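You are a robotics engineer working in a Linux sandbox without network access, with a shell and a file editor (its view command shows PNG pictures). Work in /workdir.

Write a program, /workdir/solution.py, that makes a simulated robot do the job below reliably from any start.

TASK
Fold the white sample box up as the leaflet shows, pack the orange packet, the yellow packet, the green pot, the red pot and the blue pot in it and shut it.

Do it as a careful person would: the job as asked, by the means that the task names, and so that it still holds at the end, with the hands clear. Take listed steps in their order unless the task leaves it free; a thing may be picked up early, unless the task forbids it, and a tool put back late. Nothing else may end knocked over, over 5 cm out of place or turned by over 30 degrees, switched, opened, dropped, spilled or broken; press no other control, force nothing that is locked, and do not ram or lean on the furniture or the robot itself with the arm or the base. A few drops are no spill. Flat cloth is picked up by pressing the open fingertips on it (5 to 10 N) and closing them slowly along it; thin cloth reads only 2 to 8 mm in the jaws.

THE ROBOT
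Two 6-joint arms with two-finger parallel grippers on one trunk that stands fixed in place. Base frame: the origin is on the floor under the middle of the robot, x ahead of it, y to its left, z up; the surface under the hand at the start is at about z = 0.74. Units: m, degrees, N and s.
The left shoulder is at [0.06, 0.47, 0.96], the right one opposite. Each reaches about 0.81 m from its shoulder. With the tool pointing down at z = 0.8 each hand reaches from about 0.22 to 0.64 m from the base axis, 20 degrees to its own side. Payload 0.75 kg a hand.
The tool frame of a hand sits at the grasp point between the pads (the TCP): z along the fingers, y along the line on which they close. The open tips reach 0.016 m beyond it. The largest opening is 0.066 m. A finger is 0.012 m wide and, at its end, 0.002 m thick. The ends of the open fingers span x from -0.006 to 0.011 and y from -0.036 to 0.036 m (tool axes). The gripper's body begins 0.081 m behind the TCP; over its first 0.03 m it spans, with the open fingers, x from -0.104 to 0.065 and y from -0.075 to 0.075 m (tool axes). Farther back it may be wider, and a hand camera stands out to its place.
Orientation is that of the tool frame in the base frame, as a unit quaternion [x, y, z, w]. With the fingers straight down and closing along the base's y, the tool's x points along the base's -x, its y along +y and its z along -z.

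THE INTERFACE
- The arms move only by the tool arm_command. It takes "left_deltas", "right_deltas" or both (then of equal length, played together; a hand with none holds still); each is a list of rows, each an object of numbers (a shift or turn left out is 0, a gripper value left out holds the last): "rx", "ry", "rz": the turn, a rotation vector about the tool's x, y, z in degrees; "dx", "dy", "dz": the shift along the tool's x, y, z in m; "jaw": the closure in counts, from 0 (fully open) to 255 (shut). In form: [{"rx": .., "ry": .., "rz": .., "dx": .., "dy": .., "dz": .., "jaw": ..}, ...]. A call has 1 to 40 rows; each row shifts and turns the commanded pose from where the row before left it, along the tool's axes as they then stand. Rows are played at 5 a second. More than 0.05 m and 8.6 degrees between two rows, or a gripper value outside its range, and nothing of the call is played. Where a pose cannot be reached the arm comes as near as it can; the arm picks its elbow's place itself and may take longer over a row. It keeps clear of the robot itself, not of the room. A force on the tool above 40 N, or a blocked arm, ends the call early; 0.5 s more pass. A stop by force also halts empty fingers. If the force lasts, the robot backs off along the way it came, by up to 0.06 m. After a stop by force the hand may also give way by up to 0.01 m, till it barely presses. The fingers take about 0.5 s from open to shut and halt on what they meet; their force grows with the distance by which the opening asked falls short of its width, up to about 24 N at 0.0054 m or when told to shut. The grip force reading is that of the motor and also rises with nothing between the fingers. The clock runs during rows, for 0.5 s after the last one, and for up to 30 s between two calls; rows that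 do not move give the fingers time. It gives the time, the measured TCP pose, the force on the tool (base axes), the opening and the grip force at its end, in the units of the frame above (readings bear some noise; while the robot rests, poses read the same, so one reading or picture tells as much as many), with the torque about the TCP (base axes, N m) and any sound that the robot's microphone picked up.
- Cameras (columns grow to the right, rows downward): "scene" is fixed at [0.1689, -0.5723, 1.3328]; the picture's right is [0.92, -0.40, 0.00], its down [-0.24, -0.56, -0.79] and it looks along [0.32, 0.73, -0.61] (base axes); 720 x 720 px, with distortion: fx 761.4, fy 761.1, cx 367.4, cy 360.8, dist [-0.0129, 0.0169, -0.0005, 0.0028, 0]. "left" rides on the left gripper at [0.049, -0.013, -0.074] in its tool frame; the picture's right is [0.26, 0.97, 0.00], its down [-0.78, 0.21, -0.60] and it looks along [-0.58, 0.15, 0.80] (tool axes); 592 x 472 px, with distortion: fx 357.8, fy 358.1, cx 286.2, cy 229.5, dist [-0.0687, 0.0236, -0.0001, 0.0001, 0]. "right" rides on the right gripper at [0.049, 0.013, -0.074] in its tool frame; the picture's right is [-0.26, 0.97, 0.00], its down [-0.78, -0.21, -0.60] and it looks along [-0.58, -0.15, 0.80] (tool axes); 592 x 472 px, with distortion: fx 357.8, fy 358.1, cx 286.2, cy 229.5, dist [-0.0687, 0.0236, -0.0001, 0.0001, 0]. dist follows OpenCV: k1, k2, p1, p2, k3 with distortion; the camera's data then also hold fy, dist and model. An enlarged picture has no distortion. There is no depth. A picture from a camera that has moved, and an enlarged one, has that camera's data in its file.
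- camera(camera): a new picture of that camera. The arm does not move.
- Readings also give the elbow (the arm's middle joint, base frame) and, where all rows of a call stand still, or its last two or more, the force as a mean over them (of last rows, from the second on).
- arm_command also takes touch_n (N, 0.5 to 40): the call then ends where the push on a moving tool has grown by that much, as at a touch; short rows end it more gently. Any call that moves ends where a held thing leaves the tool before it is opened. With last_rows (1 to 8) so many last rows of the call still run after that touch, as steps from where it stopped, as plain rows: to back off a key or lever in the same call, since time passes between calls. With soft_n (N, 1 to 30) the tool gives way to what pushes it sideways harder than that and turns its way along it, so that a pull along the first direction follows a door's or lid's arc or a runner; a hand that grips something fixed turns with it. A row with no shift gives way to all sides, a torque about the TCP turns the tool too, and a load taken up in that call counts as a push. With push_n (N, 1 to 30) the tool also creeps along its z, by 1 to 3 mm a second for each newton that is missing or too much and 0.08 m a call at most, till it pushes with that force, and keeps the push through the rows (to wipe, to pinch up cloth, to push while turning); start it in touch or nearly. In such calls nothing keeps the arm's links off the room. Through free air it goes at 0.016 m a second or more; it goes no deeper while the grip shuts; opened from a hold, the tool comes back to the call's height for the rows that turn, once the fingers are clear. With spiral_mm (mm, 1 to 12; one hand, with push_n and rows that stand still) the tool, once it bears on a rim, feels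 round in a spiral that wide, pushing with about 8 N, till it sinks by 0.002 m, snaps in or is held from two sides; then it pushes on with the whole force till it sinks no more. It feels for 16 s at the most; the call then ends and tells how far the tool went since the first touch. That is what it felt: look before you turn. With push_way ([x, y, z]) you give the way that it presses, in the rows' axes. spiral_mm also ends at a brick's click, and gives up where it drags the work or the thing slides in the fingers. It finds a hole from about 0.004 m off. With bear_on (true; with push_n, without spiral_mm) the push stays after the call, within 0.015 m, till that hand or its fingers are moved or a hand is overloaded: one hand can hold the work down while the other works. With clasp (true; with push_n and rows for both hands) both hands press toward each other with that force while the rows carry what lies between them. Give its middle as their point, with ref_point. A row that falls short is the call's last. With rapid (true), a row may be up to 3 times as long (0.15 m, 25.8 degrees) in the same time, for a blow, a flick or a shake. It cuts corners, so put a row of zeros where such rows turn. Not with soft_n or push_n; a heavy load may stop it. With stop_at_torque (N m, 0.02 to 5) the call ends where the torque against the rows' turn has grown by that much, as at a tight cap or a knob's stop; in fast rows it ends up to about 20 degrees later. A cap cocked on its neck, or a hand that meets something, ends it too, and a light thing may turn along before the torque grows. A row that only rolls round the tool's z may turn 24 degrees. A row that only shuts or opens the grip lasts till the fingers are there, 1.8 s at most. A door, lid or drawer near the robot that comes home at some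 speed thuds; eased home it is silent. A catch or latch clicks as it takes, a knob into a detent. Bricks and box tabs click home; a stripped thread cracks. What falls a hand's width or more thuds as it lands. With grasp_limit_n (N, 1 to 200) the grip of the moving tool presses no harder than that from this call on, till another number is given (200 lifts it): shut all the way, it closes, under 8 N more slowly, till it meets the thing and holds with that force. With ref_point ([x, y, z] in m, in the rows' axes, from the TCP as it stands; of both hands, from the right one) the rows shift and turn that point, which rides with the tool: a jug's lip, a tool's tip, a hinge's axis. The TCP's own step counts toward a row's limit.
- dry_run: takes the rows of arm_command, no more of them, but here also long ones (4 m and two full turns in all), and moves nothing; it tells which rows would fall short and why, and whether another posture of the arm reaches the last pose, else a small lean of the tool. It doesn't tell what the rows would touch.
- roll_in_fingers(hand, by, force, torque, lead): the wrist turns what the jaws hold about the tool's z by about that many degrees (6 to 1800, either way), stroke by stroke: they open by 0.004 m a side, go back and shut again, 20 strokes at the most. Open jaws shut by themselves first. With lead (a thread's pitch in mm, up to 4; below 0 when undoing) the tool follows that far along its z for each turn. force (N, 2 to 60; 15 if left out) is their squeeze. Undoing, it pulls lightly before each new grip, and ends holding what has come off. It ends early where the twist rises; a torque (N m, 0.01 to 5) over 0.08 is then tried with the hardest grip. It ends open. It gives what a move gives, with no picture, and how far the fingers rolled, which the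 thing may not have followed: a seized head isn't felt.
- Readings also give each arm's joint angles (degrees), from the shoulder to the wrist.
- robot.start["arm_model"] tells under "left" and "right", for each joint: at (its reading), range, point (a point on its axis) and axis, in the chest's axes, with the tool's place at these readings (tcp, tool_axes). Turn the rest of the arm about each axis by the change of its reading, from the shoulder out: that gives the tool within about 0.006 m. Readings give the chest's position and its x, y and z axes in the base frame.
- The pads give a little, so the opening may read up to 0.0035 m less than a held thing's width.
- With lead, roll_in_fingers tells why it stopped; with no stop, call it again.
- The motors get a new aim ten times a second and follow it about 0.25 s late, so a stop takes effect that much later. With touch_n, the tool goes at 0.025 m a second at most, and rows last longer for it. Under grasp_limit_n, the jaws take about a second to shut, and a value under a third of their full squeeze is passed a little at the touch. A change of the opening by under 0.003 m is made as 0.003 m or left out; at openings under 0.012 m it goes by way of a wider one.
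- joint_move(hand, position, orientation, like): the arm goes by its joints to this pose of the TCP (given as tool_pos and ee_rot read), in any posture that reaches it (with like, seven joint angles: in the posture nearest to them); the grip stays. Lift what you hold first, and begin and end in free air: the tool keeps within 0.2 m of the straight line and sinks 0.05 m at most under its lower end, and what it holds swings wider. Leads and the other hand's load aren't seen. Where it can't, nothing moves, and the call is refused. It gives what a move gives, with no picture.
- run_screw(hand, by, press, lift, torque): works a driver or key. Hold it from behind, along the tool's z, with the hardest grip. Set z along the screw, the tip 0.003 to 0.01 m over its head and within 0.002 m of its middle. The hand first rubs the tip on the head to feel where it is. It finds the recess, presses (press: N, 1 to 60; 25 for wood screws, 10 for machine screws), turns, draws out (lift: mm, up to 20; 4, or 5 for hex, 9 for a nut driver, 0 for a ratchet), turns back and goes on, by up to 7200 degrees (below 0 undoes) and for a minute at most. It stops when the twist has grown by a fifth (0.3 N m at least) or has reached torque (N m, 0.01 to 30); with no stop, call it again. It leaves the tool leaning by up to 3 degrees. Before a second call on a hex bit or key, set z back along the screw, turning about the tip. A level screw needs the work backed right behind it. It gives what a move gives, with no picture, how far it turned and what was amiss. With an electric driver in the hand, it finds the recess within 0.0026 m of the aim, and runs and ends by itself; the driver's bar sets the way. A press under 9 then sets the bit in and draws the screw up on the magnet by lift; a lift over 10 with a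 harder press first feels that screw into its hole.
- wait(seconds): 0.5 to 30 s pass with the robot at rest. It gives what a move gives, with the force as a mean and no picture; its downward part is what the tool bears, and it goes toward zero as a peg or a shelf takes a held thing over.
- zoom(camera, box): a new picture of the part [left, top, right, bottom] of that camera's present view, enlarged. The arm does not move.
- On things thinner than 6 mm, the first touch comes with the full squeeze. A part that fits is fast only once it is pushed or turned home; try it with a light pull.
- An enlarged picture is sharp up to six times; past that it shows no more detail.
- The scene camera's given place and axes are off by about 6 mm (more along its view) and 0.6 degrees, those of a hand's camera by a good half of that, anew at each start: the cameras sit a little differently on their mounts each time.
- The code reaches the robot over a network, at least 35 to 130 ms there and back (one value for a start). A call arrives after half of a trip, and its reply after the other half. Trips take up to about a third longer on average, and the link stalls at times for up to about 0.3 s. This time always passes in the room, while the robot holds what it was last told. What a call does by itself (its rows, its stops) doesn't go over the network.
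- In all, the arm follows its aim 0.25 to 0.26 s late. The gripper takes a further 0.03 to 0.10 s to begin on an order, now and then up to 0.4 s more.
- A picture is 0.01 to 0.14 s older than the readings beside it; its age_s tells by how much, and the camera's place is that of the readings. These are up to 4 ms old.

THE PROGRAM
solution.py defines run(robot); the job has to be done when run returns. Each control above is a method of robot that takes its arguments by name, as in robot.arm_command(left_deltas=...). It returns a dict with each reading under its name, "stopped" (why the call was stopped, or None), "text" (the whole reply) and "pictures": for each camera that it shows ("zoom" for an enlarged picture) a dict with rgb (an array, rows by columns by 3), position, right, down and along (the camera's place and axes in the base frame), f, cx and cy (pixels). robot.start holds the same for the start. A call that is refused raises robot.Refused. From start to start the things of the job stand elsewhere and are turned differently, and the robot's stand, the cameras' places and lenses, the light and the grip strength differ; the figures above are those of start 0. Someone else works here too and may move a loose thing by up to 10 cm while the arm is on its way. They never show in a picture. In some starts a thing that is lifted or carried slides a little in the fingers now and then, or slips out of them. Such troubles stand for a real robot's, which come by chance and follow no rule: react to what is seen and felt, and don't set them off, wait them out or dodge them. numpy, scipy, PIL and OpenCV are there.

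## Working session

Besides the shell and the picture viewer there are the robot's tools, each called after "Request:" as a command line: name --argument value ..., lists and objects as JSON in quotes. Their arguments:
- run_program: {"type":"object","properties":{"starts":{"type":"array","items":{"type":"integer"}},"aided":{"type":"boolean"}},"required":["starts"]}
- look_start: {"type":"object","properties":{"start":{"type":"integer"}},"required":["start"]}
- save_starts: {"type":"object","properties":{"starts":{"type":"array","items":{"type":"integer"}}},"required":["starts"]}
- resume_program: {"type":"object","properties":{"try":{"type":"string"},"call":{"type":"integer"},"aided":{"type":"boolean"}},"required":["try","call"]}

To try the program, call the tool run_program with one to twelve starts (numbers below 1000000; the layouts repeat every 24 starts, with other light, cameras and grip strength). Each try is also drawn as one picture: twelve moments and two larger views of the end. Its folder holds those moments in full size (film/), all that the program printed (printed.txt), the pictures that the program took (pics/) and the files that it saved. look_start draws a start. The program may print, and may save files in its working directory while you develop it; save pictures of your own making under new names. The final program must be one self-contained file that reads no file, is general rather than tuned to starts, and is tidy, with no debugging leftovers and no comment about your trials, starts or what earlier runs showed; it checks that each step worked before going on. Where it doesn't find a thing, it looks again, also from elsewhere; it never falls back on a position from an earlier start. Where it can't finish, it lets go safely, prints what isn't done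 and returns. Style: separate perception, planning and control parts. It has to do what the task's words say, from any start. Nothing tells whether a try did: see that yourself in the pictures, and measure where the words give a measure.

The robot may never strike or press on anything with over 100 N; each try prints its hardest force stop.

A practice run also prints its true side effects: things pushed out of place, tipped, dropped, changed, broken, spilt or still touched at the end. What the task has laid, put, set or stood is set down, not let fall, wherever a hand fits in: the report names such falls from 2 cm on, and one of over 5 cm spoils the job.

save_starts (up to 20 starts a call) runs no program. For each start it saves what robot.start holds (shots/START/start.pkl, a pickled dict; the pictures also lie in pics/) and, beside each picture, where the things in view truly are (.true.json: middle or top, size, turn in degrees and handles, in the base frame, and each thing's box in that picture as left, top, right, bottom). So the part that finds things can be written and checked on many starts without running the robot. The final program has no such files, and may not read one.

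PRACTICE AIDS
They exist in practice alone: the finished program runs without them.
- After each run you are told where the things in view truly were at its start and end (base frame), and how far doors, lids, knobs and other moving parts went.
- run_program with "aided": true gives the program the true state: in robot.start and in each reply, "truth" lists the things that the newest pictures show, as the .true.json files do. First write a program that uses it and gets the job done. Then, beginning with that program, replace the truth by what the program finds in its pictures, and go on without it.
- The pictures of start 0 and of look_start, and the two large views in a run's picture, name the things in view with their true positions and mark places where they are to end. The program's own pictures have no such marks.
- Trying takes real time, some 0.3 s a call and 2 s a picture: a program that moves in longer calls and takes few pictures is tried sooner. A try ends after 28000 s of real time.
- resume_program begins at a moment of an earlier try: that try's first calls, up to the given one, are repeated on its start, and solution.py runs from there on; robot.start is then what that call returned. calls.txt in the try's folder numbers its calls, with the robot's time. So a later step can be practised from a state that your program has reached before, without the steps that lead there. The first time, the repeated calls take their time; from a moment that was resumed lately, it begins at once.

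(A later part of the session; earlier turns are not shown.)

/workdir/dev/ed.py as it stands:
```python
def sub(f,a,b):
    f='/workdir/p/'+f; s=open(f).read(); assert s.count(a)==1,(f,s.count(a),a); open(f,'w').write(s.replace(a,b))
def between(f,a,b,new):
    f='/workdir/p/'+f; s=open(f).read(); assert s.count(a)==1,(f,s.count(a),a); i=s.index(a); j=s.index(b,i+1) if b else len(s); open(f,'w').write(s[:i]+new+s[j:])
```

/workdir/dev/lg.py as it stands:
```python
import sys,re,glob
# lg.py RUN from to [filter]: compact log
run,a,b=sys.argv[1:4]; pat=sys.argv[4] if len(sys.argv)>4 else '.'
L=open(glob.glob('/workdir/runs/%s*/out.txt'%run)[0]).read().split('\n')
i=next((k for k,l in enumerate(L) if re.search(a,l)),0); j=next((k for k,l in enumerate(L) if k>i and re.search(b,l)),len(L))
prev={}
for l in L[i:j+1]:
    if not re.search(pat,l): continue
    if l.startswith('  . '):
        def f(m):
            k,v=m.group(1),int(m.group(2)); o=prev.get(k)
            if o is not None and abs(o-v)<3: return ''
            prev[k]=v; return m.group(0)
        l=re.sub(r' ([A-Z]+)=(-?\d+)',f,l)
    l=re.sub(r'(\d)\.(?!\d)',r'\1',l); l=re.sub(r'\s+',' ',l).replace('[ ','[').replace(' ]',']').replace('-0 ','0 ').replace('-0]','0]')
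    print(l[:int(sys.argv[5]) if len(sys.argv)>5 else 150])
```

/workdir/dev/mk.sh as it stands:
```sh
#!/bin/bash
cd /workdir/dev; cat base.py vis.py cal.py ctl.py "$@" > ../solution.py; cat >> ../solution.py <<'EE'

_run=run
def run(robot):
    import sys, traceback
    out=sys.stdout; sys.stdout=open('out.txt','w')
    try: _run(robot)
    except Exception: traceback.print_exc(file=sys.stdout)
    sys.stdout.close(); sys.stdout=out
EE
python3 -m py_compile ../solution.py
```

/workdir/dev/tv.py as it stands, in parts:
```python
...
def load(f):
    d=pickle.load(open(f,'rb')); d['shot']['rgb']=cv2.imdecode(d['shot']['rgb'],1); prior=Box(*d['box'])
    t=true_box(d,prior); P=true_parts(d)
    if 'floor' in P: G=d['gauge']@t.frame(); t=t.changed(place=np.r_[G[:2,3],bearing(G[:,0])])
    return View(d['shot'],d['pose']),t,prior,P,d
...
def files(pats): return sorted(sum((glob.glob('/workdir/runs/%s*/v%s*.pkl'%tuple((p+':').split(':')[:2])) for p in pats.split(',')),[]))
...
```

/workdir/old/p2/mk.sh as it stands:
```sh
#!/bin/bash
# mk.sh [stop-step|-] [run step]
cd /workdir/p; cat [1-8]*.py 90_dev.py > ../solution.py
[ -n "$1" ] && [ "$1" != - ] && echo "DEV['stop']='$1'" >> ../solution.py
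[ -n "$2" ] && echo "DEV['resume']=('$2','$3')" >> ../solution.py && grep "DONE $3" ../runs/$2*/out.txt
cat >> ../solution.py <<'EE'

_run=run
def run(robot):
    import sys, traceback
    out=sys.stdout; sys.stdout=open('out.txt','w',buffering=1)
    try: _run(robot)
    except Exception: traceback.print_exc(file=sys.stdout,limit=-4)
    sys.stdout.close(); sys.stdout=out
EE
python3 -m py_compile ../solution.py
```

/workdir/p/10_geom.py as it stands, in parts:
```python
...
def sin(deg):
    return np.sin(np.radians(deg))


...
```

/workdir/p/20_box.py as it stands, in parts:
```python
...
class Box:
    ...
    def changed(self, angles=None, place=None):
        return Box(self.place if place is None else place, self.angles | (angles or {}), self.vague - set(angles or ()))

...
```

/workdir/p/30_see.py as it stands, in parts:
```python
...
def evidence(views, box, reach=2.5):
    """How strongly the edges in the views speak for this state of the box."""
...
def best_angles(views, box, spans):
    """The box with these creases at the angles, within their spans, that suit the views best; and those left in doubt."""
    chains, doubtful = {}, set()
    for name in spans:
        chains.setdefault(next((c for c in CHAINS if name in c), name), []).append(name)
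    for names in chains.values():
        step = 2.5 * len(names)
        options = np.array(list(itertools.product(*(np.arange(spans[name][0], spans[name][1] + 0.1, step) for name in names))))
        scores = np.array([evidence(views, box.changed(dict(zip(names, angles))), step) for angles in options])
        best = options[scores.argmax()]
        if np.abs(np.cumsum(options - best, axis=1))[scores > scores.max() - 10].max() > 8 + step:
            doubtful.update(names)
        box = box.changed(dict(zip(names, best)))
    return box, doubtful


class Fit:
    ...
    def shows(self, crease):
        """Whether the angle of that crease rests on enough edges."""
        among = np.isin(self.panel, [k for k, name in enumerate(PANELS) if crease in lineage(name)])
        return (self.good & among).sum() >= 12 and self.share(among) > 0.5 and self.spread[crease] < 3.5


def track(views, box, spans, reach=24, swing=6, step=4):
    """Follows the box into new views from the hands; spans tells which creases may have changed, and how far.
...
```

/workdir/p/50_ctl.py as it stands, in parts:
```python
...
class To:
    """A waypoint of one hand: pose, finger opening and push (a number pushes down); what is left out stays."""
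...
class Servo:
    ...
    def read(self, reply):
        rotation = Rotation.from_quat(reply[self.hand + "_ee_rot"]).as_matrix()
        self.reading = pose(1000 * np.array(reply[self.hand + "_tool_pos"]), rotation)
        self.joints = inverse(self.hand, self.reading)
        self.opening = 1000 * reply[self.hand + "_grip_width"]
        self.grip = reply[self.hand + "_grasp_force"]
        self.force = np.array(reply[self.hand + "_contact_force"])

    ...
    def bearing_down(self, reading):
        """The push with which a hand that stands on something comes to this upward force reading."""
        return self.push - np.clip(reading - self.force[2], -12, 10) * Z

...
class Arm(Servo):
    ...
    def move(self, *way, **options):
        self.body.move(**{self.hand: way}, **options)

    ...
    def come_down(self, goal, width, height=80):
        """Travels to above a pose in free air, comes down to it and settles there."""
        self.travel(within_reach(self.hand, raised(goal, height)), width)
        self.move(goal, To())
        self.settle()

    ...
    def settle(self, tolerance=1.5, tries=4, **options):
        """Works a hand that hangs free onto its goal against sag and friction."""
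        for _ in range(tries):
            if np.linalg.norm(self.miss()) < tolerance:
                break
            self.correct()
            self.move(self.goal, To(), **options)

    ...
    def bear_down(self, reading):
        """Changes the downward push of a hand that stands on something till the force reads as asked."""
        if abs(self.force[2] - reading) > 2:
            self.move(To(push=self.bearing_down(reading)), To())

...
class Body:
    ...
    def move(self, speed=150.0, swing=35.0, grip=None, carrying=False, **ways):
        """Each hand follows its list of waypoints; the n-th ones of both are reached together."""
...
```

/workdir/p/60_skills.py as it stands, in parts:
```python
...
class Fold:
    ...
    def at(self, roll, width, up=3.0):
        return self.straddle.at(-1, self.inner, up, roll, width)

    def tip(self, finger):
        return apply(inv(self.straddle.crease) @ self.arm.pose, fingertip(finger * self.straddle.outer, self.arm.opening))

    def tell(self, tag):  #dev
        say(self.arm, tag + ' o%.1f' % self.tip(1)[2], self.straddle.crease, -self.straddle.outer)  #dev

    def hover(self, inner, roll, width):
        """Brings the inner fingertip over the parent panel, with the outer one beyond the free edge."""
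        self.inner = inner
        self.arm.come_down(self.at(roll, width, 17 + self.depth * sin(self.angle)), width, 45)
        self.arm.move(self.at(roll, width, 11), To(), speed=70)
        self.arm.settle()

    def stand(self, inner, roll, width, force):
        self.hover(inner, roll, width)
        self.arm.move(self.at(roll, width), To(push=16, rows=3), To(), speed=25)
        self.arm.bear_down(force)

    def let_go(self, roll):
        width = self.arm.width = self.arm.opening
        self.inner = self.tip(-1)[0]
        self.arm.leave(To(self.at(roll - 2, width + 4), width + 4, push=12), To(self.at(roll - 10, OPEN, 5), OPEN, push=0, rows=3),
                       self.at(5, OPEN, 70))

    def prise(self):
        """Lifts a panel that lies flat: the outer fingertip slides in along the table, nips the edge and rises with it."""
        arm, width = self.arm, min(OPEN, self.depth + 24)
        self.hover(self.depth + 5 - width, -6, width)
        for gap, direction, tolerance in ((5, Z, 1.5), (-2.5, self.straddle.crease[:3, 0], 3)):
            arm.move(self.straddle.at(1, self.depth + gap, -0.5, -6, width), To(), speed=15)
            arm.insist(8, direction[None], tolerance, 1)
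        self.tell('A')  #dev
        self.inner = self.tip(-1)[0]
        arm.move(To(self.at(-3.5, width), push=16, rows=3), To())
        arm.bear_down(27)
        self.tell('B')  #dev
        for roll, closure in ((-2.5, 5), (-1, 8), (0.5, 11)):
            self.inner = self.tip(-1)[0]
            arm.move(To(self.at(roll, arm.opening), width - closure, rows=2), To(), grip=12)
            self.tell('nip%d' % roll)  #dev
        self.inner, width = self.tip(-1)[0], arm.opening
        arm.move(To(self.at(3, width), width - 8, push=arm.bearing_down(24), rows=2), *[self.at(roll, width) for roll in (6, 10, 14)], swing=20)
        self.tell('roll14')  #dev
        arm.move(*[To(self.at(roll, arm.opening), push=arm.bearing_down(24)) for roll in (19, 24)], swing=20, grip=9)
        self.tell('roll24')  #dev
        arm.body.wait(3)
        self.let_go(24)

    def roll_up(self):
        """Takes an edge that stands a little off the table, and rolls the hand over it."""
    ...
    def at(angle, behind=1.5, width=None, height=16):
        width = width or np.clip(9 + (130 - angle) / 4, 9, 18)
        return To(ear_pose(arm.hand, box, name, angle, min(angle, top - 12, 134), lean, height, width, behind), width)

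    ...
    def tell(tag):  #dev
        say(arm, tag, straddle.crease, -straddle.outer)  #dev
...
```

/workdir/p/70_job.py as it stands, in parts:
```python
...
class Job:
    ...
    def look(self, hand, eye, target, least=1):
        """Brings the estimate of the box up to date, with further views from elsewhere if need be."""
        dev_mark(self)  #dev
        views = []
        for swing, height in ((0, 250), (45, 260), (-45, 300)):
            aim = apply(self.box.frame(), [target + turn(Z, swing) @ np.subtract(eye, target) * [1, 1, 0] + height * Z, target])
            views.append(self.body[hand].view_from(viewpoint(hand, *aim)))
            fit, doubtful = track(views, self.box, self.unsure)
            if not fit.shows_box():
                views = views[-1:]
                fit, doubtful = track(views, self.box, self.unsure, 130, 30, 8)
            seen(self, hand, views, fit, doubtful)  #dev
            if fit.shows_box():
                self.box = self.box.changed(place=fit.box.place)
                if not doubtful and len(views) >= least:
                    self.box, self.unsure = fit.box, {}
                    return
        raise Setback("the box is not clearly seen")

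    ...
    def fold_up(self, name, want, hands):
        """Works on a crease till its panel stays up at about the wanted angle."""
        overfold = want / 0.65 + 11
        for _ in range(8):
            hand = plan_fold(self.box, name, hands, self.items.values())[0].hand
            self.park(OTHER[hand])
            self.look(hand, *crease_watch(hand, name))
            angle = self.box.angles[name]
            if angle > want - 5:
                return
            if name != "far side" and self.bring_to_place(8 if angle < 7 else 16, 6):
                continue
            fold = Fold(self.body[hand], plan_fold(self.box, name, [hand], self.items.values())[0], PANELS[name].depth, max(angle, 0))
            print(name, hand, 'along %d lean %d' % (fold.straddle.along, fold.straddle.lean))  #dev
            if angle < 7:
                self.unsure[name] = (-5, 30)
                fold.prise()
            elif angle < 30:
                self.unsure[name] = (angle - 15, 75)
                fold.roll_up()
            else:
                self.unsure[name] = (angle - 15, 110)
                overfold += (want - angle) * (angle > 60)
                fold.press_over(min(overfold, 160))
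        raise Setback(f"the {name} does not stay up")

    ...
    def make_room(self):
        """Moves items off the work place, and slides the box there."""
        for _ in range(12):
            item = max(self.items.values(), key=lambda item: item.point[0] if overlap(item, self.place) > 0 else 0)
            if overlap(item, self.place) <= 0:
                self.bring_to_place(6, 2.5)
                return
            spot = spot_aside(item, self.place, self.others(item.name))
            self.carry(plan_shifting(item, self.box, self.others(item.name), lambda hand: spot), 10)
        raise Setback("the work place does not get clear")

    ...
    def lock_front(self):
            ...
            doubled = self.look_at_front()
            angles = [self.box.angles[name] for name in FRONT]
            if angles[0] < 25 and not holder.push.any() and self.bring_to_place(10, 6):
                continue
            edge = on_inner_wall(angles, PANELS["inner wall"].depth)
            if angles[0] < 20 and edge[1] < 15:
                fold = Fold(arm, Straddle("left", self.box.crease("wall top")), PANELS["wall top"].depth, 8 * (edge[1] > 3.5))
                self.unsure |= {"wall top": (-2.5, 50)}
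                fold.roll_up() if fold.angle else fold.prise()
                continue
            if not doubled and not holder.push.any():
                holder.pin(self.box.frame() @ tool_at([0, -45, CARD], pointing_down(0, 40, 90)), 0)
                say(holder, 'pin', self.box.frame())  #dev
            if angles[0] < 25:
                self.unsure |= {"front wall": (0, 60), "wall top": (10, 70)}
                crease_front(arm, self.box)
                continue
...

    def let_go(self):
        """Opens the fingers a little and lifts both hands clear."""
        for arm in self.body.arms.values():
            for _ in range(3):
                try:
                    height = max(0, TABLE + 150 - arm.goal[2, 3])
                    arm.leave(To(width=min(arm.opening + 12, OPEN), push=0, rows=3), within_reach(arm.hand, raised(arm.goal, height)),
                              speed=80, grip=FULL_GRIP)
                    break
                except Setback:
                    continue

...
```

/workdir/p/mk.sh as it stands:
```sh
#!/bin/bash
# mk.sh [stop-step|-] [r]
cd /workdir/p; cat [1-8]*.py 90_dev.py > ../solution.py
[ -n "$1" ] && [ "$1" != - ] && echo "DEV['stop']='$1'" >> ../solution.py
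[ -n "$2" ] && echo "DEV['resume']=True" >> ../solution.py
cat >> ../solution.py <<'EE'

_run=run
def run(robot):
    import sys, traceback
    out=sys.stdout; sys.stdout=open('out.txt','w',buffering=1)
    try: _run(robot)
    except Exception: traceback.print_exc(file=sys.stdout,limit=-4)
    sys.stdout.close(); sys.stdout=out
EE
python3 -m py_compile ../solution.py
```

```bash
cd /workdir; python3 dev/lg.py 074_start6 'resume' 'zzz' 'LOOK|DONE|SETB|TEXT|sque|slide|away|down|carry|items|Err|wing|flap|take|set |top|line' 170
```

```text
LOOK 001 l m333 340 0.96 [388 15 2] err [-0.3 0.4 -0.2] 
LOOK 002 l m354 346 0.97 [388 12 2] err [-0.3 0.5 -0.1] *WT=2(4)
LOOK 003 l m372 346 0.97 [388 11 2] err [0 0.4 -0.1] *WT=5(6)
LOOK 004 l m387 352 0.98 [388 11 2] err [0 0.6 -0.1] *WT=20(22)
LOOK 005 l m408 423 0.86 [389 12 2] err [0 0.4 0] *FW=34(35) *WT=49(-)
LOOK 006 l m408 798 0.89 [389 12 2] err [-0.4 0.3 -0.1] *FW=35(35) *WT=48(-)
 . squeeze l tip [-3.6 5.2 16] miss [1 -5 6] F [-10 -5 -14] w8.4 g33 tab[-6.3 1.9]FW=90 IW=110 WT=70 BW=3 EFF=90 ENF=90 EFB=89 SF=89 SN=89 @382,9,5,3 tilt3
 . slide l tip [-2.6 5.7 8.2] miss [0 -6 2] F [-2 1 -2] w8.7 g12 tab[-6.3 1.6]FW=90 WT=73 @382,10,1,3
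 . slide l tip [-2.8 5.6 7.8] miss [0 -5 2] F [-2 1 12] w8.7 g12 tab[-6.3 1]FW=90 IW=102 WT=78 @382,10,1,3
 . away l tip [-4.9 -1.7 79.7] miss [1 2 -5] F [-3 -3 0] w29.7 g0 tab[-7.6 0.9]WT=79 FW=90 @382,10,1,3
 TEXT 446 ['heard: click, click']
 . down l tip [-1.5 78.1 51.1] miss [2 0 0] F [2 -3 22] w9.3 g0 WT=88 IW=91 @382,10,1,3
 . down l tip [-1.3 78.3 50.9] miss [1 0 0] F [3 -4 31] w9.3 g0 WT=91 IW=88 @382,10,1,3
== DONE lock_front call 453 t 888 real 722
LOOK 007 r m454 329 0.84 [386 12 3] err [-0.6 0.1 -0.1] 
near wing right along 0 lean 0
LOOK 008 r m475 350 0.85 [386 13 3] err [-0.3 0.2 -0.2] *WN=-0(0)
near wing right along 0 lean 0
LOOK 009 r m495 366 0.90 [387 14 3] err [-0.7 0.6 -0.2] *WN=-0(0)
near wing right along 0 lean 0
LOOK 010 r m516 374 0.93 [386 14 3] err [-0.6 0.4 -0.2] *WN=-0(0)
near wing right along 0 lean 0
LOOK 011 r m536 374 0.93 [387 15 3] err [-0.4 0.8 -0.2] *WN=0(0)
near wing right along 0 lean 0
LOOK 012 r m556 390 0.95 [387 15 3] err [-0.6 0.5 -0.2] *WN=-0(0)
near wing right along 0 lean 0
LOOK 013 r m578 375 0.92 [388 16 3] err [-0.6 0.7 -0.1] *WN=-0(0)
near wing right along 0 lean 0
LOOK 014 r m598 379 0.93 [388 16 3] err [-0.4 0.6 -0.2] *WN=-0(0)
LOOK 015 l m601 228 0.95 [389 17 3] err [-0.1 1.4 0] FW=84(89)
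LOOK 016 l m614 223 0.93 [381 16 0] err [0.4 0.9 -0.2] FW=84(89) *SF=89(89)
SETBACK 616 the near wing does not stay up
LOOK 017 r m621 383 0.94 [380 16 0] err [-0.1 0.7 -0.2] 
near wing right along 0 lean 0
LOOK 018 r m641 384 0.94 [381 16 0] err [0 1 -0.1] *WN=-0(0)
near wing right along 0 lean 0
LOOK 019 r m661 381 0.95 [381 17 0] err [-0.5 0.6 -0.1] *WN=0(1)
near wing right along 0 lean 0
 TEXT 671 ['stopped in row 3 (right hand): the force on the tool passed its limit at 45 N (the readings are from after the stop); the commanded pose is now the measured o
SETBACK 671 stopped in row 3 (right hand): the force on the tool passed its limit at 45 N (the readings are from after the stop); the commanded pose is now the measured o
LOOK 020 r m676 384 0.94 [382 17 0] err [-0.2 0.8 -0.1] *WN=1(1)
near wing right along 0 lean 0
LOOK 021 r m695 383 0.93 [382 17 0] err [0.2 0.5 -0.3] *WN=0(0)
near wing right along 0 lean 0
LOOK 022 r m717 391 0.95 [382 17 0] err [-0.6 0.5 -0.1] *WN=-0(0)
near wing right along 0 lean 0
LOOK 023 r m735 382 0.94 [383 18 0] err [0.1 0.6 -0.3] *WN=-0(0)
near wing right along 0 lean 0
LOOK 024 r m754 388 0.95 [383 18 0] err [0 0.5 -0.2] *WN=1(1)
near wing right along 0 lean 0
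LOOK 025 r m774 387 0.94 [384 18 1] err [-0.2 0.3 -0.1] *WN=0(1)
near wing right along 0 lean 0
LOOK 026 r m793 376 0.92 [385 19 1] err [-0.7 0.6 -0.1] *WN=7(8)
near wing right along 0 lean 0
LOOK 027 r m810 378 0.94 [385 19 1] err [-0.6 0.4 -0.1] ?WN=42(42)
LOOK 028 r m810 638 0.91 [385 18 1] err [-0.8 0.2 -0.1] *WN=42(42)
near wing right along 0 lean 0
SETBACK 827 the near wing does not stay up
 File "solution.py", line 1844, in attempt
 File "solution.py", line 1750, in fold_lid_edges
 File "solution.py", line 1623, in fold_up
<run_path>.Setback: the near wing does not stay up
 File "solution.py", line 1948, in run
 File "solution.py", line 1859, in run
 File "solution.py", line 1849, in attempt
 File "solution.py", line 1917, in dev_setback
 if DEV['setbacks']>DEV.get('most',2): raise RuntimeError('enough')
RuntimeError: enough
```

```bash
cd /workdir; python3 dev/lg.py 074_start6 'LOOK 007' 'LOOK 009' . 130; python3 dev/lg.py 074_start6 'LOOK 025' 'LOOK 026' . 130;  python3 dev/lg.py 074_start6 'LOOK 001' 'LOOK 003' . 130; python3 dev/lg.py 074_start6 'LOOK 019' 'LOOK 020' . 130
```

```text
LOOK 007 r m454 329 0.84 [386 12 3] err [-0.6 0.1 -0.1] 
near wing right along 0 lean 0
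 . A o2.3 r tip [-19.5 -2.2 8.4] miss [-8 1 -2] F [19 11 32] w66.0 g2 ENB=90 SN=89 EFB=89 @382,10,2,3
 . B o2.5 r tip [-18.8 -0.9 6.5] miss [-1 0 -3] F [2 3 35] w65.4 g0 @382,10,2,3
 . nip-2 o2.5 r tip [-15.4 -1 5.1] miss [0 1 -2] F [7 6 26] w58.2 g0 @382,10,2,3
 . nip-1 o4.1 r tip [-15.4 -0.8 5.4] miss [1 1 -2] F [3 5 20] w55.2 g0 @382,10,2,3
 . nip0 o5.1 r tip [-15.1 -0.7 5] miss [1 1 -2] F [3 3 19] w52.2 g0 @382,10,2,3
 . roll14 o15.2 r tip [-14.6 -0.5 5.3] miss [3 0 -1] F [-1 0 21] w44.1 g0 @381,10,2,3
 . roll24 o21.9 r tip [-14.6 -0.2 5.5] miss [0 0 -2] F [4 3 32] w42.3 g0 @381,10,2,3
LOOK 008 r m475 350 0.85 [386 13 3] err [-0.3 0.2 -0.2] *WN=-0(0)
near wing right along 0 lean 0
 . A o2.4 r tip [-21.2 -3.5 8.8] miss [-6 3 -3] F [16 7 31] w66.0 g0 @382,10,2,3
 . B o2.4 r tip [-21.3 -1.6 6.3] miss [-1 1 -3] F [2 1 31] w66.0 g0 @382,10,2,3
 . nip-2 o2.6 r tip [-16.5 -1.5 5.1] miss [-1 1 -2] F [10 6 28] w58.5 g0 @382,10,2,3
 . nip-1 o3.8 r tip [-16.2 -1.6 5] miss [1 2 -2] F [5 5 22] w56.1 g2 @382,10,2,3
 . nip0 o5.5 r tip [-16.4 -1.5 5.1] miss [0 2 -2] F [7 6 24] w55.8 g9 WN=3 @382,10,2,3
 . roll14 o16.2 r tip [-16.1 -1.3 5.5] miss [4 1 -1] F [3 3 19] w46.8 g0 @382,10,2,3
 . roll24 o23.5 r tip [-16.1 -1 5.6] miss [0 1 -2] F [3 1 26] w45.9 g0 @382,10,2,3
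LOOK 009 r m495 366 0.90 [387 14 3] err [-0.7 0.6 -0.2] *WN=-0(0)
LOOK 025 r m774 387 0.94 [384 18 1] err [-0.2 0.3 -0.1] *WN=0(1)
near wing right along 0 lean 0
 . A o2.7 r tip [-20.6 -2.3 9.2] miss [-6 1 -3] F [16 7 27] w66.0 g0 ENB=90 SN=89 EFB=88 @380,15,2,0
 . B o2.4 r tip [-20.5 -0.6 6.3] miss [-1 0 -3] F [2 2 28] w65.7 g0 @380,15,2,0
 . nip-2 o2.8 r tip [-16.4 -0.5 5.3] miss [-1 1 -3] F [5 6 24] w58.5 g0 @380,15,2,0
 . nip-1 o4.0 r tip [-16.1 -0.5 5.3] miss [1 1 -2] F [4 5 21] w56.4 g2 @380,15,2,0
 . nip0 o5.9 r tip [-16.2 -0.3 5.6] miss [0 0 -2] F [4 5 23] w56.1 g9 WN=4 @380,15,2,0
 . roll14 o18.4 r tip [-16.5 -0.2 5.4] miss [1 0 -2] F [7 6 24] w54.9 g10 WN=22 @380,15,2,0
 . roll24 o24.8 r tip [-16.4 0 5.7] miss [3 0 -1] F [5 5 23] w48.6 g0 WN=8 @380,15,2,0
LOOK 026 r m793 376 0.92 [385 19 1] err [-0.7 0.6 -0.1] *WN=7(8)
LOOK 001 l m333 340 0.96 [388 15 2] err [-0.3 0.4 -0.2] 
 . A o1.5 l tip [-16.3 -3.7 8.6] miss [2 4 -2] F [3 2 1] w65.7 g0 EFF=70 ENF=71 SF=74 SN=81 EFB=89 ENB=90 @384,8,2,2
 . B o0.2 l tip [-14.3 -2.6 4] miss [-1 3 -1] F [-5 -6 24] w64.2 g0 @384,8,2,2
 . nip-2 o0.3 l tip [-11 -2 2.9] miss [-2 2 0] F [0 -3 24] w62.1 g3 @384,8,2,2
 . nip-1 o1.3 l tip [-10.8 -1.9 3] miss [0 1 0] F [-1 -2 24] w60.3 g9 @384,9,2,2
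 . nip0 o3.1 l tip [-10.5 -1.9 3] miss [0 1 0] F [1 1 29] w60.0 g12 IW=2 WT=2 @384,9,2,2
 . roll14 o16.3 l tip [-10.5 -1.5 3] miss [0 1 1] F [2 1 23] w59.1 g10 IW=10 WT=10 @384,9,2,2
 . roll24 o26.1 l tip [-10.5 -1.6 3.4] miss [0 1 0] F [3 1 26] w58.2 g7 IW=14 WT=18 @384,9,2,2
LOOK 002 l m354 346 0.97 [388 12 2] err [-0.3 0.5 -0.1] *WT=2(4)
 . A o0.4 l tip [-12.2 -2.4 7.3] miss [-1 2 -1] F [4 3 3] w63.9 g0 WT=4 @384,8,2,2
 . B o0.1 l tip [-12.7 -0.7 4.3] miss [1 1 -1] F [-8 -10 31] w64.5 g0 @384,8,2,2
 . nip-2 o0.3 l tip [-10 0 3.1] miss [-1 1 0] F [-3 -4 24] w61.8 g2 @384,8,2,2
 . nip-1 o1.6 l tip [-9.5 0.2 3] miss [0 0 0] F [-4 -3 27] w60.9 g9 @384,8,2,2
 . nip0 o2.9 l tip [-9.6 0.3 2.8] miss [0 0 0] F [0 -1 29] w60.9 g9 @384,8,2,2
 . roll14 o17.0 l tip [-10 0.4 3.2] miss [1 0 0] F [3 4 27] w60.0 g10 IW=9 WT=14 @384,8,2,2
 . roll24 o26.6 l tip [-9.6 0.3 3.4] miss [0 0 0] F [5 2 26] w58.8 g6 IW=14 WT=21 @384,8,2,2
LOOK 003 l m372 346 0.97 [388 11 2] err [0 0.4 -0.1] *WT=5(6)
LOOK 019 r m661 381 0.95 [381 17 0] err [-0.5 0.6 -0.1] *WN=0(1)
near wing right along 0 lean 0
 TEXT 671 ['stopped in row 3 (right hand): the force on the tool passed its limit at 45 N (the readings are from after the stop); 
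SETBACK 671 stopped in row 3 (right hand): the force on the tool passed its limit at 45 N (the readings are from after the stop); 
LOOK 020 r m676 384 0.94 [382 17 0] err [-0.2 0.8 -0.1] *WN=1(1)
```

```bash
cd /workdir/p; cat > /tmp/e.py <<'EOF'
exec(open('/workdir/dev/ed.py').read())
between('60_skills.py','''    def hover(self''','''    def let_go''','''    def stand(self, inner, roll, width, force):
        """Sets the inner fingertip on the parent panel, with the outer one beyond the free edge."""
        self.inner = inner
        self.arm.come_down(self.at(roll, width, 17 + self.depth * sin(self.angle)), width, 45)
        self.arm.move(self.at(roll, width, 11), To(), speed=70)
        self.arm.settle()
        self.arm.move(self.at(roll, width), To(push=12, rows=3), To(), speed=25)
        self.arm.bear_down(force)

''')
between('60_skills.py','''        self.hover(self.depth + 5''','''        self.inner, width = self.tip(-1)[0], arm.opening''','''        self.stand(self.depth + 5 - width, -3.5, width, 25)
        self.tell('B')  #dev
        for _ in range(5):
            arm.move(To(self.at(-2.5, arm.opening - 3), arm.width - 3.3, push=arm.bearing_down(26), rows=2), To(), grip=12)
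            self.tell('close')  #dev
            if arm.grip > 4:
                break
        for roll in (-1, 0.5):
            self.inner = self.tip(-1)[0]
            arm.move(To(self.at(roll, arm.opening), arm.width - 3.3, rows=2), To())
            self.tell('nip%d' % roll)  #dev
''')
sub('70_job.py','''        for _ in range(8):
            hand = plan_fold''','''        for _ in range(12):
            hand = plan_fold''')
EOF
python3 /tmp/e.py; ./mk.sh - r; sed -n '/def prise/,/def roll_up/p' 60_skills.py
```

```text
    def prise(self):
        """Lifts a panel that lies flat: the outer fingertip slides in along the table, nips the edge and rises with it."""
        arm, width = self.arm, min(OPEN, self.depth + 24)
        self.stand(self.depth + 5 - width, -3.5, width, 25)
        self.tell('B')  #dev
        for _ in range(5):
            arm.move(To(self.at(-2.5, arm.opening - 3), arm.width - 3.3, push=arm.bearing_down(26), rows=2), To(), grip=12)
            self.tell('close')  #dev
            if arm.grip > 4:
                break
        for roll in (-1, 0.5):
            self.inner = self.tip(-1)[0]
            arm.move(To(self.at(roll, arm.opening), arm.width - 3.3, rows=2), To())
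            self.tell('nip%d' % roll)  #dev
        self.inner, width = self.tip(-1)[0], arm.opening
        arm.move(To(self.at(3, width), width - 8, push=arm.bearing_down(24), rows=2), *[self.at(roll, width) for roll in (6, 10, 14)], swing=20)
        self.tell('roll14')  #dev
        arm.move(*[To(self.at(roll, arm.opening), push=arm.bearing_down(24)) for roll in (19, 24)], swing=20, grip=9)
        self.tell('roll24')  #dev
        arm.body.wait(3)
        self.let_go(24)

    def roll_up(self):
```

Request:
resume_program --try "074_start6" --call 453 --aided true

```text
start 6: the program ran to its end; ended at 1160 s after 150 calls; force stops 0; side effects: none; picture: runs/075_start6/film.png
truly, at the start (base frame, m): white sample box middle [0.389, 0.011, 0.741], turned -177.0 degrees; orange packet middle [0.598, -0.048, 0.75], turned -99.0 degrees; white sample box inside top [0.389, 0.01, 0.743], turned -177.0 degrees; yellow packet middle [0.607, -0.196, 0.75], turned -97.0 degrees; green pot middle [0.554, 0.194, 0.75], turned -89.0 degrees; red pot middle [0.6, 0.108, 0.75], turned -102.0 degrees; blue pot middle [0.596, 0.031, 0.75], turned -80.0 degrees; white sample box wall top middle [0.382, 0.144, 0.741], turned to -0.0 degrees (shut 90.0, open 0.0); white sample box inner wall middle [0.38, 0.171, 0.741], turned to 0.0 degrees (shut 90.0, open 0.0); white sample box front wall middle [0.383, 0.117, 0.741], turned to -0.0 degrees (shut 90.0, open 0.0); white sample box right front ear middle [0.258, 0.112, 0.741], turned to -0.0 degrees (shut 90.0, open 0.0); white sample box back wall middle [0.395, -0.094, 0.741], turned to -0.0 degrees (shut 90.0, open 0.0); white sample box right back ear middle [0.27, -0.101, 0.741], turned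 to 0.0 degrees (shut 90.0, open 0.0); white sample box lid middle [0.401, -0.195, 0.741], turned to 0.0 degrees (shut 90.0, open 0.0); white sample box right lid wing middle [0.286, -0.204, 0.741], turned to 0.0 degrees (shut 90.0, open 0.0); white sample box right side middle [0.264, 0.004, 0.741], turned to 0.0 degrees (shut 90.0, open 0.0)
truly, at the end (base frame, m): white sample box middle [0.381, 0.011, 0.742], turned -177.0 degrees; orange packet middle [0.598, -0.048, 0.75], turned -99.0 degrees; white sample box inside top [0.382, 0.009, 0.743], turned -177.0 degrees; yellow packet middle [0.607, -0.196, 0.75], turned -97.0 degrees; green pot middle [0.554, 0.194, 0.75], turned -89.0 degrees; red pot middle [0.6, 0.108, 0.75], turned -102.0 degrees; blue pot middle [0.596, 0.031, 0.75], turned -80.0 degrees; white sample box right lid wing middle [0.295, -0.203, 0.76], turned to 91.2 degrees (shut 90.0, open 0.0); white sample box lid middle [0.391, -0.195, 0.741], turned to 0.0 degrees (shut 90.0, open 0.0); white sample box lid flap middle [0.396, -0.291, 0.742], turned to 0.1 degrees (shut 90.0, open 0.0); white sample box left lid wing middle [0.506, -0.192, 0.747], turned to 18.0 degrees (shut 90.0, open 0.0); white sample box right back ear middle [0.31, -0.071, 0.766], turned to 89.5 degrees (shut 90.0, open 0.0); white sample box back wall middle [0.387, -0.094, 0.742], turned to -0.0 degrees (shut 90.0, open 0.0); upright grey clip middle [0.425, -0.41, 0.753], turned -90.0 degrees; white sample box left back ear middle [0.46, -0.064, 0.766], turned to 88.6 degrees (shut 90.0, open 0.0); upright grey clip middle [0.425, -0.446, 0.753], turned -90.0 degrees
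truly, parts that move: white sample box wall top turns from 90 (shut) to 0 (open) degrees: -0 at the start, -0 to 102.3 on the way, 90.8 at the end; white sample box inner wall turns from 90 (shut) to 0 (open) degrees: 0 at the start, -1.1 to 109.9 on the way, 88.4 at the end; white sample box front wall turns from 90 (shut) to 0 (open) degrees: -0 at the start, -0.1 to 89.9 on the way, 89.4 at the end; white sample box right front ear turns from 90 (shut) to 0 (open) degrees: -0 at the start, -0 to 94.4 on the way, 89.6 at the end; white sample box back wall turns from 90 (shut) to 0 (open) degrees: -0 at the start, -0 to 2.7 on the way, -0 at the end; white sample box right back ear turns from 90 (shut) to 0 (open) degrees: 0 at the start, 0 to 89.6 on the way, 89.5 at the end; white sample box lid turns from 90 (shut) to 0 (open) degrees: 0 at the start, 0 to 0 on the way, 0 at the end; white sample box right lid wing turns from 90 (shut) to 0 (open) degrees: 0 at the start, 0 to 152.9 on the way, 91.2 at the end
```

```bash
cd /workdir; python3 dev/lg.py 075_start6 'resume' 'LOOK 002' . 130;  python3 dev/lg.py 075_start6 'LOOK 002' 'zzz' 'LOOK|DONE|SETB|TEXT|carry|items|Err|wing|flap|take|set |top|line|to1' 170
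```

```text
resume /workdir/runs/074_start6/lock_front.pkl 0.9
LOOK 001 r m454 329 0.83 [386 12 3] err [-0.3 0.1 -0.1] 
near wing right along 0 lean 0
 . B o2.2 r tip [-19.1 0.1 6.1] miss [0 0 -3] F [3 3 28] w65.4 g0 ENB=90 SN=89 EFB=89 @382,10,2,3
 . close o2.4 r tip [-16.8 -0.6 5.2] miss [-1 0 -2] F [7 5 21] w59.4 g0 @382,10,2,3
 . close o2.7 r tip [-16.7 -0.6 5.3] miss [-3 0 -2] F [2 0 21] w57.0 g1 @382,10,2,3
 . close o2.8 r tip [-16.7 -0.5 5.2] miss [-4 0 -2] F [3 0 24] w56.7 g9 @382,10,2,3
 . nip-1 o3.9 r tip [-16.5 -0.4 5.3] miss [0 0 -2] F [2 0 27] w56.4 g12 WN=2 @382,10,2,3
 . nip0 o5.5 r tip [-16.7 -0.3 5.3] miss [0 0 -2] F [2 1 28] w56.4 g12 @382,10,2,3
 . roll14 o18.3 r tip [-16.7 -0.3 5.4] miss [1 0 -2] F [7 6 26] w54.9 g10 WN=23 @382,10,2,3
 . roll24 o26.8 r tip [-16.7 0.1 5.5] miss [1 0 -2] F [5 5 21] w53.1 g9 WN=38 @382,10,2,3
LOOK 002 r m476 353 0.87 [386 13 3] err [-0.2 0.3 -0.3] ?WN=16(17)
LOOK 002 r m476 353 0.87 [386 13 3] err [-0.2 0.3 -0.3] ?WN=16(17)
LOOK 003 r m476 627 0.88 [386 13 3] err [-0.3 0.3 -0.3] *WN=16(17)
near wing right along 0 lean 0
LOOK 004 r m493 361 0.90 [387 14 3] err [-0.2 0.6 -0.2] *WN=50(50)
near wing right along 0 lean 0
 . to152 w12.7 o14.0 r tip [-26.2 0.6 5.5] miss [-1 -1 -2] F [9 7 26] w11.7 g0 WN=153 ENB=90 EFB=89 SN=89 @383,11,2,3
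LOOK 005 r m507 361 0.90 [387 15 3] err [-0.9 0.5 -0.1] *WN=90(91)
LOOK 006 r m509 334 0.92 [388 16 3] err [-0.9 0.9 -0.1] 
far wing right along 0 lean 0
LOOK 007 r m534 329 0.91 [386 15 3] err [-1.5 0.7 0.1] *WF=0(0)
far wing right along 0 lean 0
LOOK 008 r m552 343 0.94 [386 15 3] err [-0.3 0.7 -0.2] *WF=0(0)
far wing right along 0 lean 0
LOOK 009 r m577 342 0.92 [386 14 3] err [0 0.4 -0.3] ?WF=18(18)
LOOK 010 r m577 588 0.91 [385 14 3] err [-0.3 0.2 -0.2] ?WF=18(18)
LOOK 011 r m577 862 0.92 [386 14 3] err [0 0.1 -0.3] ?WF=19(18)
SETBACK 583 the box is not clearly seen
LOOK 012 r m587 373 0.93 [385 14 3] err [-0.4 0.3 -0.2] ?WF=18(18)
LOOK 013 r m587 637 0.91 [385 14 3] err [-0.5 0.1 -0.2] ?WF=19(18)
LOOK 014 r m587 891 0.91 [386 14 3] err [0 0 -0.3] ?WF=19(18)
SETBACK 593 the box is not clearly seen
LOOK 015 r m597 372 0.93 [386 14 3] err [-0.1 0.3 -0.3] ?WF=18(18)
LOOK 016 r m597 638 0.91 [385 14 3] err [-0.5 0.1 -0.3] ?WF=19(18)
LOOK 017 r m597 889 0.91 [386 14 3] err [-0.1 0 -0.3] ?WF=19(18)
SETBACK 603 the box is not clearly seen
 File "solution.py", line 1839, in attempt
 File "solution.py", line 1745, in fold_lid_edges
 File "solution.py", line 1600, in fold_up
 File "solution.py", line 1567, in look
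 File "solution.py", line 1943, in run
 File "solution.py", line 1854, in run
 File "solution.py", line 1844, in attempt
 File "solution.py", line 1912, in dev_setback
 if DEV['setbacks']>DEV.get('most',2): raise RuntimeError('enough')
RuntimeError: enough
```

```bash
cd /workdir; python3 dev/lg.py 075_start6 'LOOK 006' 'LOOK 009' . 130; cat > /tmp/t.py <<'EOF'
import sys; sys.argv=['x']; __name__='m'
exec(open('/workdir/dev/tv.py').read())
for f in files('075_start6:002,075_start6:009'):
    view,tb,prior,P,d=load(f)
    F,dbt=track([view],prior,d['unsure']); n=list(d['unsure'])[0]
    print(n,F.spread[n],F.shows(n),[int(evidence([view],F.box.changed({n:a}))) for a in np.arange(-5,31,2.5)])
EOF
python3 /tmp/t.py; python3 dev/tv.py show 075_start6:002,075_start6:009 1.0
```

```text
LOOK 006 r m509 334 0.92 [388 16 3] err [-0.9 0.9 -0.1] 
far wing right along 0 lean 0
 . B o1.9 r tip [-15.7 2.9 4.8] miss [-4 -3 -2] F [1 2 23] w65.7 g0 EFB=89 WN=91 SF=89 ENB=90 @384,12,2,3
 . close o2.2 r tip [-15.2 2.8 4.6] miss [-3 -3 -2] F [8 4 34] w60.3 g0 @384,12,2,3
 . close o2.8 r tip [-15.3 2.8 4.7] miss [-3 -3 -2] F [5 3 24] w56.7 g0 @384,12,2,3
 . close o3.0 r tip [-15.4 2.8 4.7] miss [-4 -3 -2] F [8 4 24] w54.9 g5 @384,12,2,3
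 . nip-1 o3.6 r tip [-15.5 2.8 4.6] miss [0 -3 -2] F [4 2 27] w54.9 g13 @384,12,2,3
 . nip0 o5.1 r tip [-15.2 2.9 4.7] miss [0 -3 -2] F [4 3 27] w54.6 g13 WF=3 @384,12,2,3
 . roll14 o15.6 r tip [-15 3.2 5] miss [3 -3 -1] F [0 2 25] w46.8 g0 @384,12,2,3
 . roll24 o24.0 r tip [-15.4 3.3 5.4] miss [1 -3 -2] F [3 3 20] w45.9 g0 @384,12,2,3
LOOK 007 r m534 329 0.91 [386 15 3] err [-1.5 0.7 0.1] *WF=0(0)
far wing right along 0 lean 0
 . B o1.7 r tip [-18 0 5.5] miss [-1 0 -3] F [-3 -1 24] w64.8 g0 @383,11,2,3
 . close o2.2 r tip [-16.3 -0.1 4.6] miss [-2 0 -2] F [4 2 24] w60.9 g0 @383,11,2,3
 . close o2.2 r tip [-16.3 -0.2 4.5] miss [-3 0 -2] F [4 1 27] w57.9 g0 @383,11,2,3
 . close o2.7 r tip [-16.5 -0.3 4.6] miss [-3 0 -2] F [8 4 22] w56.7 g6 @383,11,2,3
 . nip-1 o3.3 r tip [-16.3 -0.3 4.5] miss [0 0 -1] F [2 0 26] w56.4 g13 @383,11,2,3
 . nip0 o4.9 r tip [-16.2 -0.1 4.7] miss [0 0 -2] F [2 0 26] w56.4 g12 @383,11,2,3
 . roll14 o16.1 r tip [-16 0.4 5] miss [4 0 -1] F [-2 -1 24] w48.0 g0 @383,11,2,3
 . roll24 o24.3 r tip [-16.1 0.7 5.4] miss [0 -1 -2] F [-2 -1 24] w47.4 g0 @383,11,2,3
LOOK 008 r m552 343 0.94 [386 15 3] err [-0.3 0.7 -0.2] *WF=0(0)
far wing right along 0 lean 0
 . B o1.6 r tip [-19.5 0.2 5.1] miss [0 0 -2] F [-3 -1 28] w65.1 g0 @382,11,2,3
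 . close o2.2 r tip [-18.6 0.1 4.8] miss [0 0 -2] F [2 2 24] w61.5 g2 @382,11,2,3
 . close o2.3 r tip [-18.5 -0.2 4.7] miss [-1 0 -2] F [5 3 28] w58.5 g0 @382,11,2,3
 . close o2.6 r tip [-18.4 -0.2 4.9] miss [-2 0 -2] F [7 4 24] w57.9 g13 @382,11,2,3
 . nip-1 o3.5 r tip [-18.5 0.2 4.6] miss [0 0 -2] F [6 3 26] w57.9 g13 @382,11,2,3
 . nip0 o4.9 r tip [-18.5 -0.1 4.5] miss [0 0 -1] F [5 3 26] w57.9 g12 @382,11,2,3
 . roll14 o18.5 r tip [-18.6 0.3 5.3] miss [1 0 -2] F [5 2 24] w56.4 g12 WF=24 @382,11,2,3
 . roll24 o27.8 r tip [-18.5 0.5 5.7] miss [1 -1 -2] F [2 1 25] w54.3 g6 WF=39 @382,11,2,3
LOOK 009 r m577 342 0.92 [386 14 3] err [0 0.4 -0.3] ?WF=18(18)
near wing 2.5617908028946537 True [284, 284, 284, 285, 298, 304, 307, 308, 309, 307, 307, 306, 305, 304, 303]
far wing 2.52097160259463 True [222, 222, 221, 222, 243, 261, 266, 270, 272, 273, 272, 271, 270, 268, 267]
```

View /workdir/a.jpg

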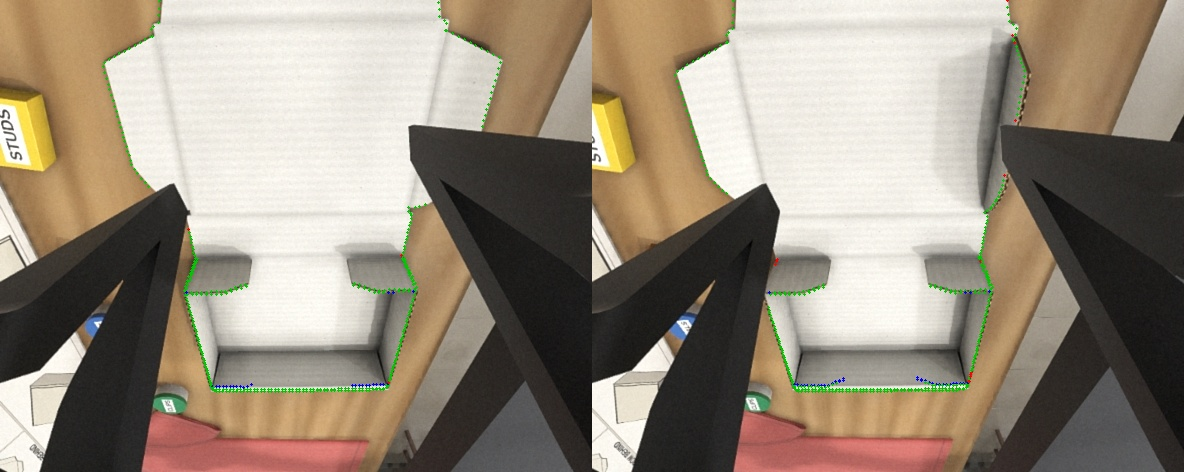

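```bash
cd /workdir/p; cat > /tmp/e.py <<'EOF'
exec(open('/workdir/dev/ed.py').read())
sub('30_see.py','''        if np.abs(np.cumsum(options - best, axis=1))[scores > scores.max() - 10].max() > 8 + step:
''','''        apart = np.abs(np.cumsum(options - best, axis=1)).max(1)
        if np.any(scores > scores.max() - np.clip(apart - 8 - step, 0, 10)):
''')
sub('70_job.py','''                if not doubtful and len(views) >= least:''','''                if len(views) >= (3 if doubtful else least):''')
sub('60_skills.py','''    def prise(self):''','''    def prise(self, failures):''')
between('60_skills.py','''        self.stand(self.depth + 5 - width, -3.5''','''            self.inner = self.tip(-1)[0]
            arm.move(To(self.at(roll, arm.opening), arm.width - 3.3, rows=2), To())''','''        tilt, grip = (0, -0.7, 0.6)[failures % 3], 15 if failures else 12
        self.stand(self.depth + 5 - width, tilt - 3.6, width, 25)
        self.tell('B')  #dev
        for roll in (-3.6, -3.6, -3.3, -2.9, -2.5):
            arm.move(To(self.at(tilt + roll, arm.opening - 3), arm.width - 3.3, push=arm.bearing_down(26), rows=2), To(), grip=grip)
            self.tell('close')  #dev
            if arm.grip > 4:
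                break
        for roll in (-2, 0):
''')
sub('60_skills.py','''            arm.move(To(self.at(roll, arm.opening), arm.width - 3.3, rows=2), To())''','''            arm.move(To(self.at(tilt + roll, arm.opening), arm.width - 3.3, rows=2), To())''')
sub('70_job.py','''        overfold = want / 0.65 + 11
''','''        overfold, prisings = want / 0.65 + 11, itertools.count()
''')
sub('70_job.py','''                fold.prise()
''','''                fold.prise(next(prisings))
''')
sub('70_job.py','''fold.roll_up() if fold.angle else fold.prise()''','''fold.roll_up() if fold.angle else fold.prise(attempt)''')
sub('70_job.py','''        for _ in range(12):
            if self.body.clicks >= 2:''','''        for attempt in range(14):
            if self.body.clicks >= 2:''')
EOF
python3 /tmp/e.py; ./mk.sh - r
```

```text
(no output)
```

Request:
resume_program --try "074_start6" --call 453 --aided true

```text
start 6: the program ran to its end; ended at 1527 s after 380 calls; force stops 2, the hardest at 100 N; side effects: sb vanes was dropped, not set down; orange packet was let fall 16 cm into its place; picture: runs/076_start6/film.png
truly, at the start (base frame, m): white sample box middle [0.389, 0.011, 0.741], turned -177.0 degrees; orange packet middle [0.598, -0.048, 0.75], turned -99.0 degrees; white sample box inside top [0.389, 0.01, 0.743], turned -177.0 degrees; yellow packet middle [0.607, -0.196, 0.75], turned -97.0 degrees; green pot middle [0.554, 0.194, 0.75], turned -89.0 degrees; red pot middle [0.6, 0.108, 0.75], turned -102.0 degrees; blue pot middle [0.596, 0.031, 0.75], turned -80.0 degrees; white sample box wall top middle [0.382, 0.144, 0.741], turned to -0.0 degrees (shut 90.0, open 0.0); white sample box inner wall middle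 [0.38, 0.171, 0.741], turned to 0.0 degrees (shut 90.0, open 0.0); white sample box front wall middle [0.383, 0.117, 0.741], turned to -0.0 degrees (shut 90.0, open 0.0); white sample box right front ear middle [0.258, 0.112, 0.741], turned to -0.0 degrees (shut 90.0, open 0.0); white sample box back wall middle [0.395, -0.094, 0.741], turned to -0.0 degrees (shut 90.0, open 0.0); white sample box right back ear middle [0.27, -0.101, 0.741], turned to 0.0 degrees (shut 90.0, open 0.0); white sample box lid middle [0.401, -0.195, 0.741], turned to 0.0 degrees (shut 90.0, open 0.0); white sample box right lid wing middle [0.286, -0.204, 0.741], turned to 0.0 degrees (shut 90.0, open 0.0); white sample box right side middle [0.264, 0.004, 0.741], turned to 0.0 degrees (shut 90.0, open 0.0)
truly, at the end (base frame, m): white sample box middle [0.285, 0.024, 0.757], turned -179.0 degrees; orange packet middle [0.465, 0.078, 0.75], turned 138.0 degrees; white sample box inside top [0.286, 0.022, 0.759], turned -179.0 degrees; yellow packet middle [0.359, -0.013, 0.758], turned -179.0 degrees; green pot middle [0.554, 0.194, 0.75], turned -89.0 degrees; red pot middle [0.6, 0.108, 0.75], turned -102.0 degrees; blue pot middle [0.532, -0.022, 0.75], turned -80.0 degrees; white sample box left side middle [0.389, 0.025, 0.765], turned to 89.9 degrees (shut 90.0, open 0.0); white sample box left back ear middle [0.364, -0.055, 0.769], turned to 86.3 degrees (shut 90.0, open 0.0); white sample box left lid wing middle [0.387, -0.184, 0.76], turned to 90.1 degrees (shut 90.0, open 0.0); leaflet middle [0.744, 0.032, 0.873], turned -90.0 degrees; white sample box back wall middle [0.287, -0.082, 0.757], turned to -0.1 degrees (shut 90.0, open 0.0); white sample box inner wall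 middle [0.288, 0.098, 0.781], turned to 88.4 degrees (shut 90.0, open 0.0); white sample box wall top middle [0.292, 0.102, 0.805], turned to 90.7 degrees (shut 90.0, open 0.0); white sample box front wall middle [0.288, 0.106, 0.781], turned to 89.4 degrees (shut 90.0, open 0.0); white sample box lid middle [0.288, -0.183, 0.757], turned to 0.0 degrees (shut 90.0, open 0.0)
truly, parts that move: white sample box wall top turns from 90 (shut) to 0 (open) degrees: -0 at the start, -0 to 90.8 on the way, 90.7 at the end; white sample box inner wall turns from 90 (shut) to 0 (open) degrees: 0 at the start, 0 to 88.4 on the way, 88.4 at the end; white sample box front wall turns from 90 (shut) to 0 (open) degrees: -0 at the start, -0 to 89.4 on the way, 89.4 at the end; white sample box right front ear turns from 90 (shut) to 0 (open) degrees: -0 at the start, -0 to 89.6 on the way, 89.6 at the end; white sample box back wall turns from 90 (shut) to 0 (open) degrees: -0 at the start, -0.1 to 0.1 on the way, -0.1 at the end; white sample box right back ear turns from 90 (shut) to 0 (open) degrees: 0 at the start, 0 to 89.5 on the way, 89.4 at the end; white sample box lid turns from 90 (shut) to 0 (open) degrees: 0 at the start, -0.2 to 0 on the way, 0 at the end; white sample box right lid wing turns from 90 (shut) to 0 (open) degrees: 0 at the start, 0 to 159.6 on the way, 93.8 at the end
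```

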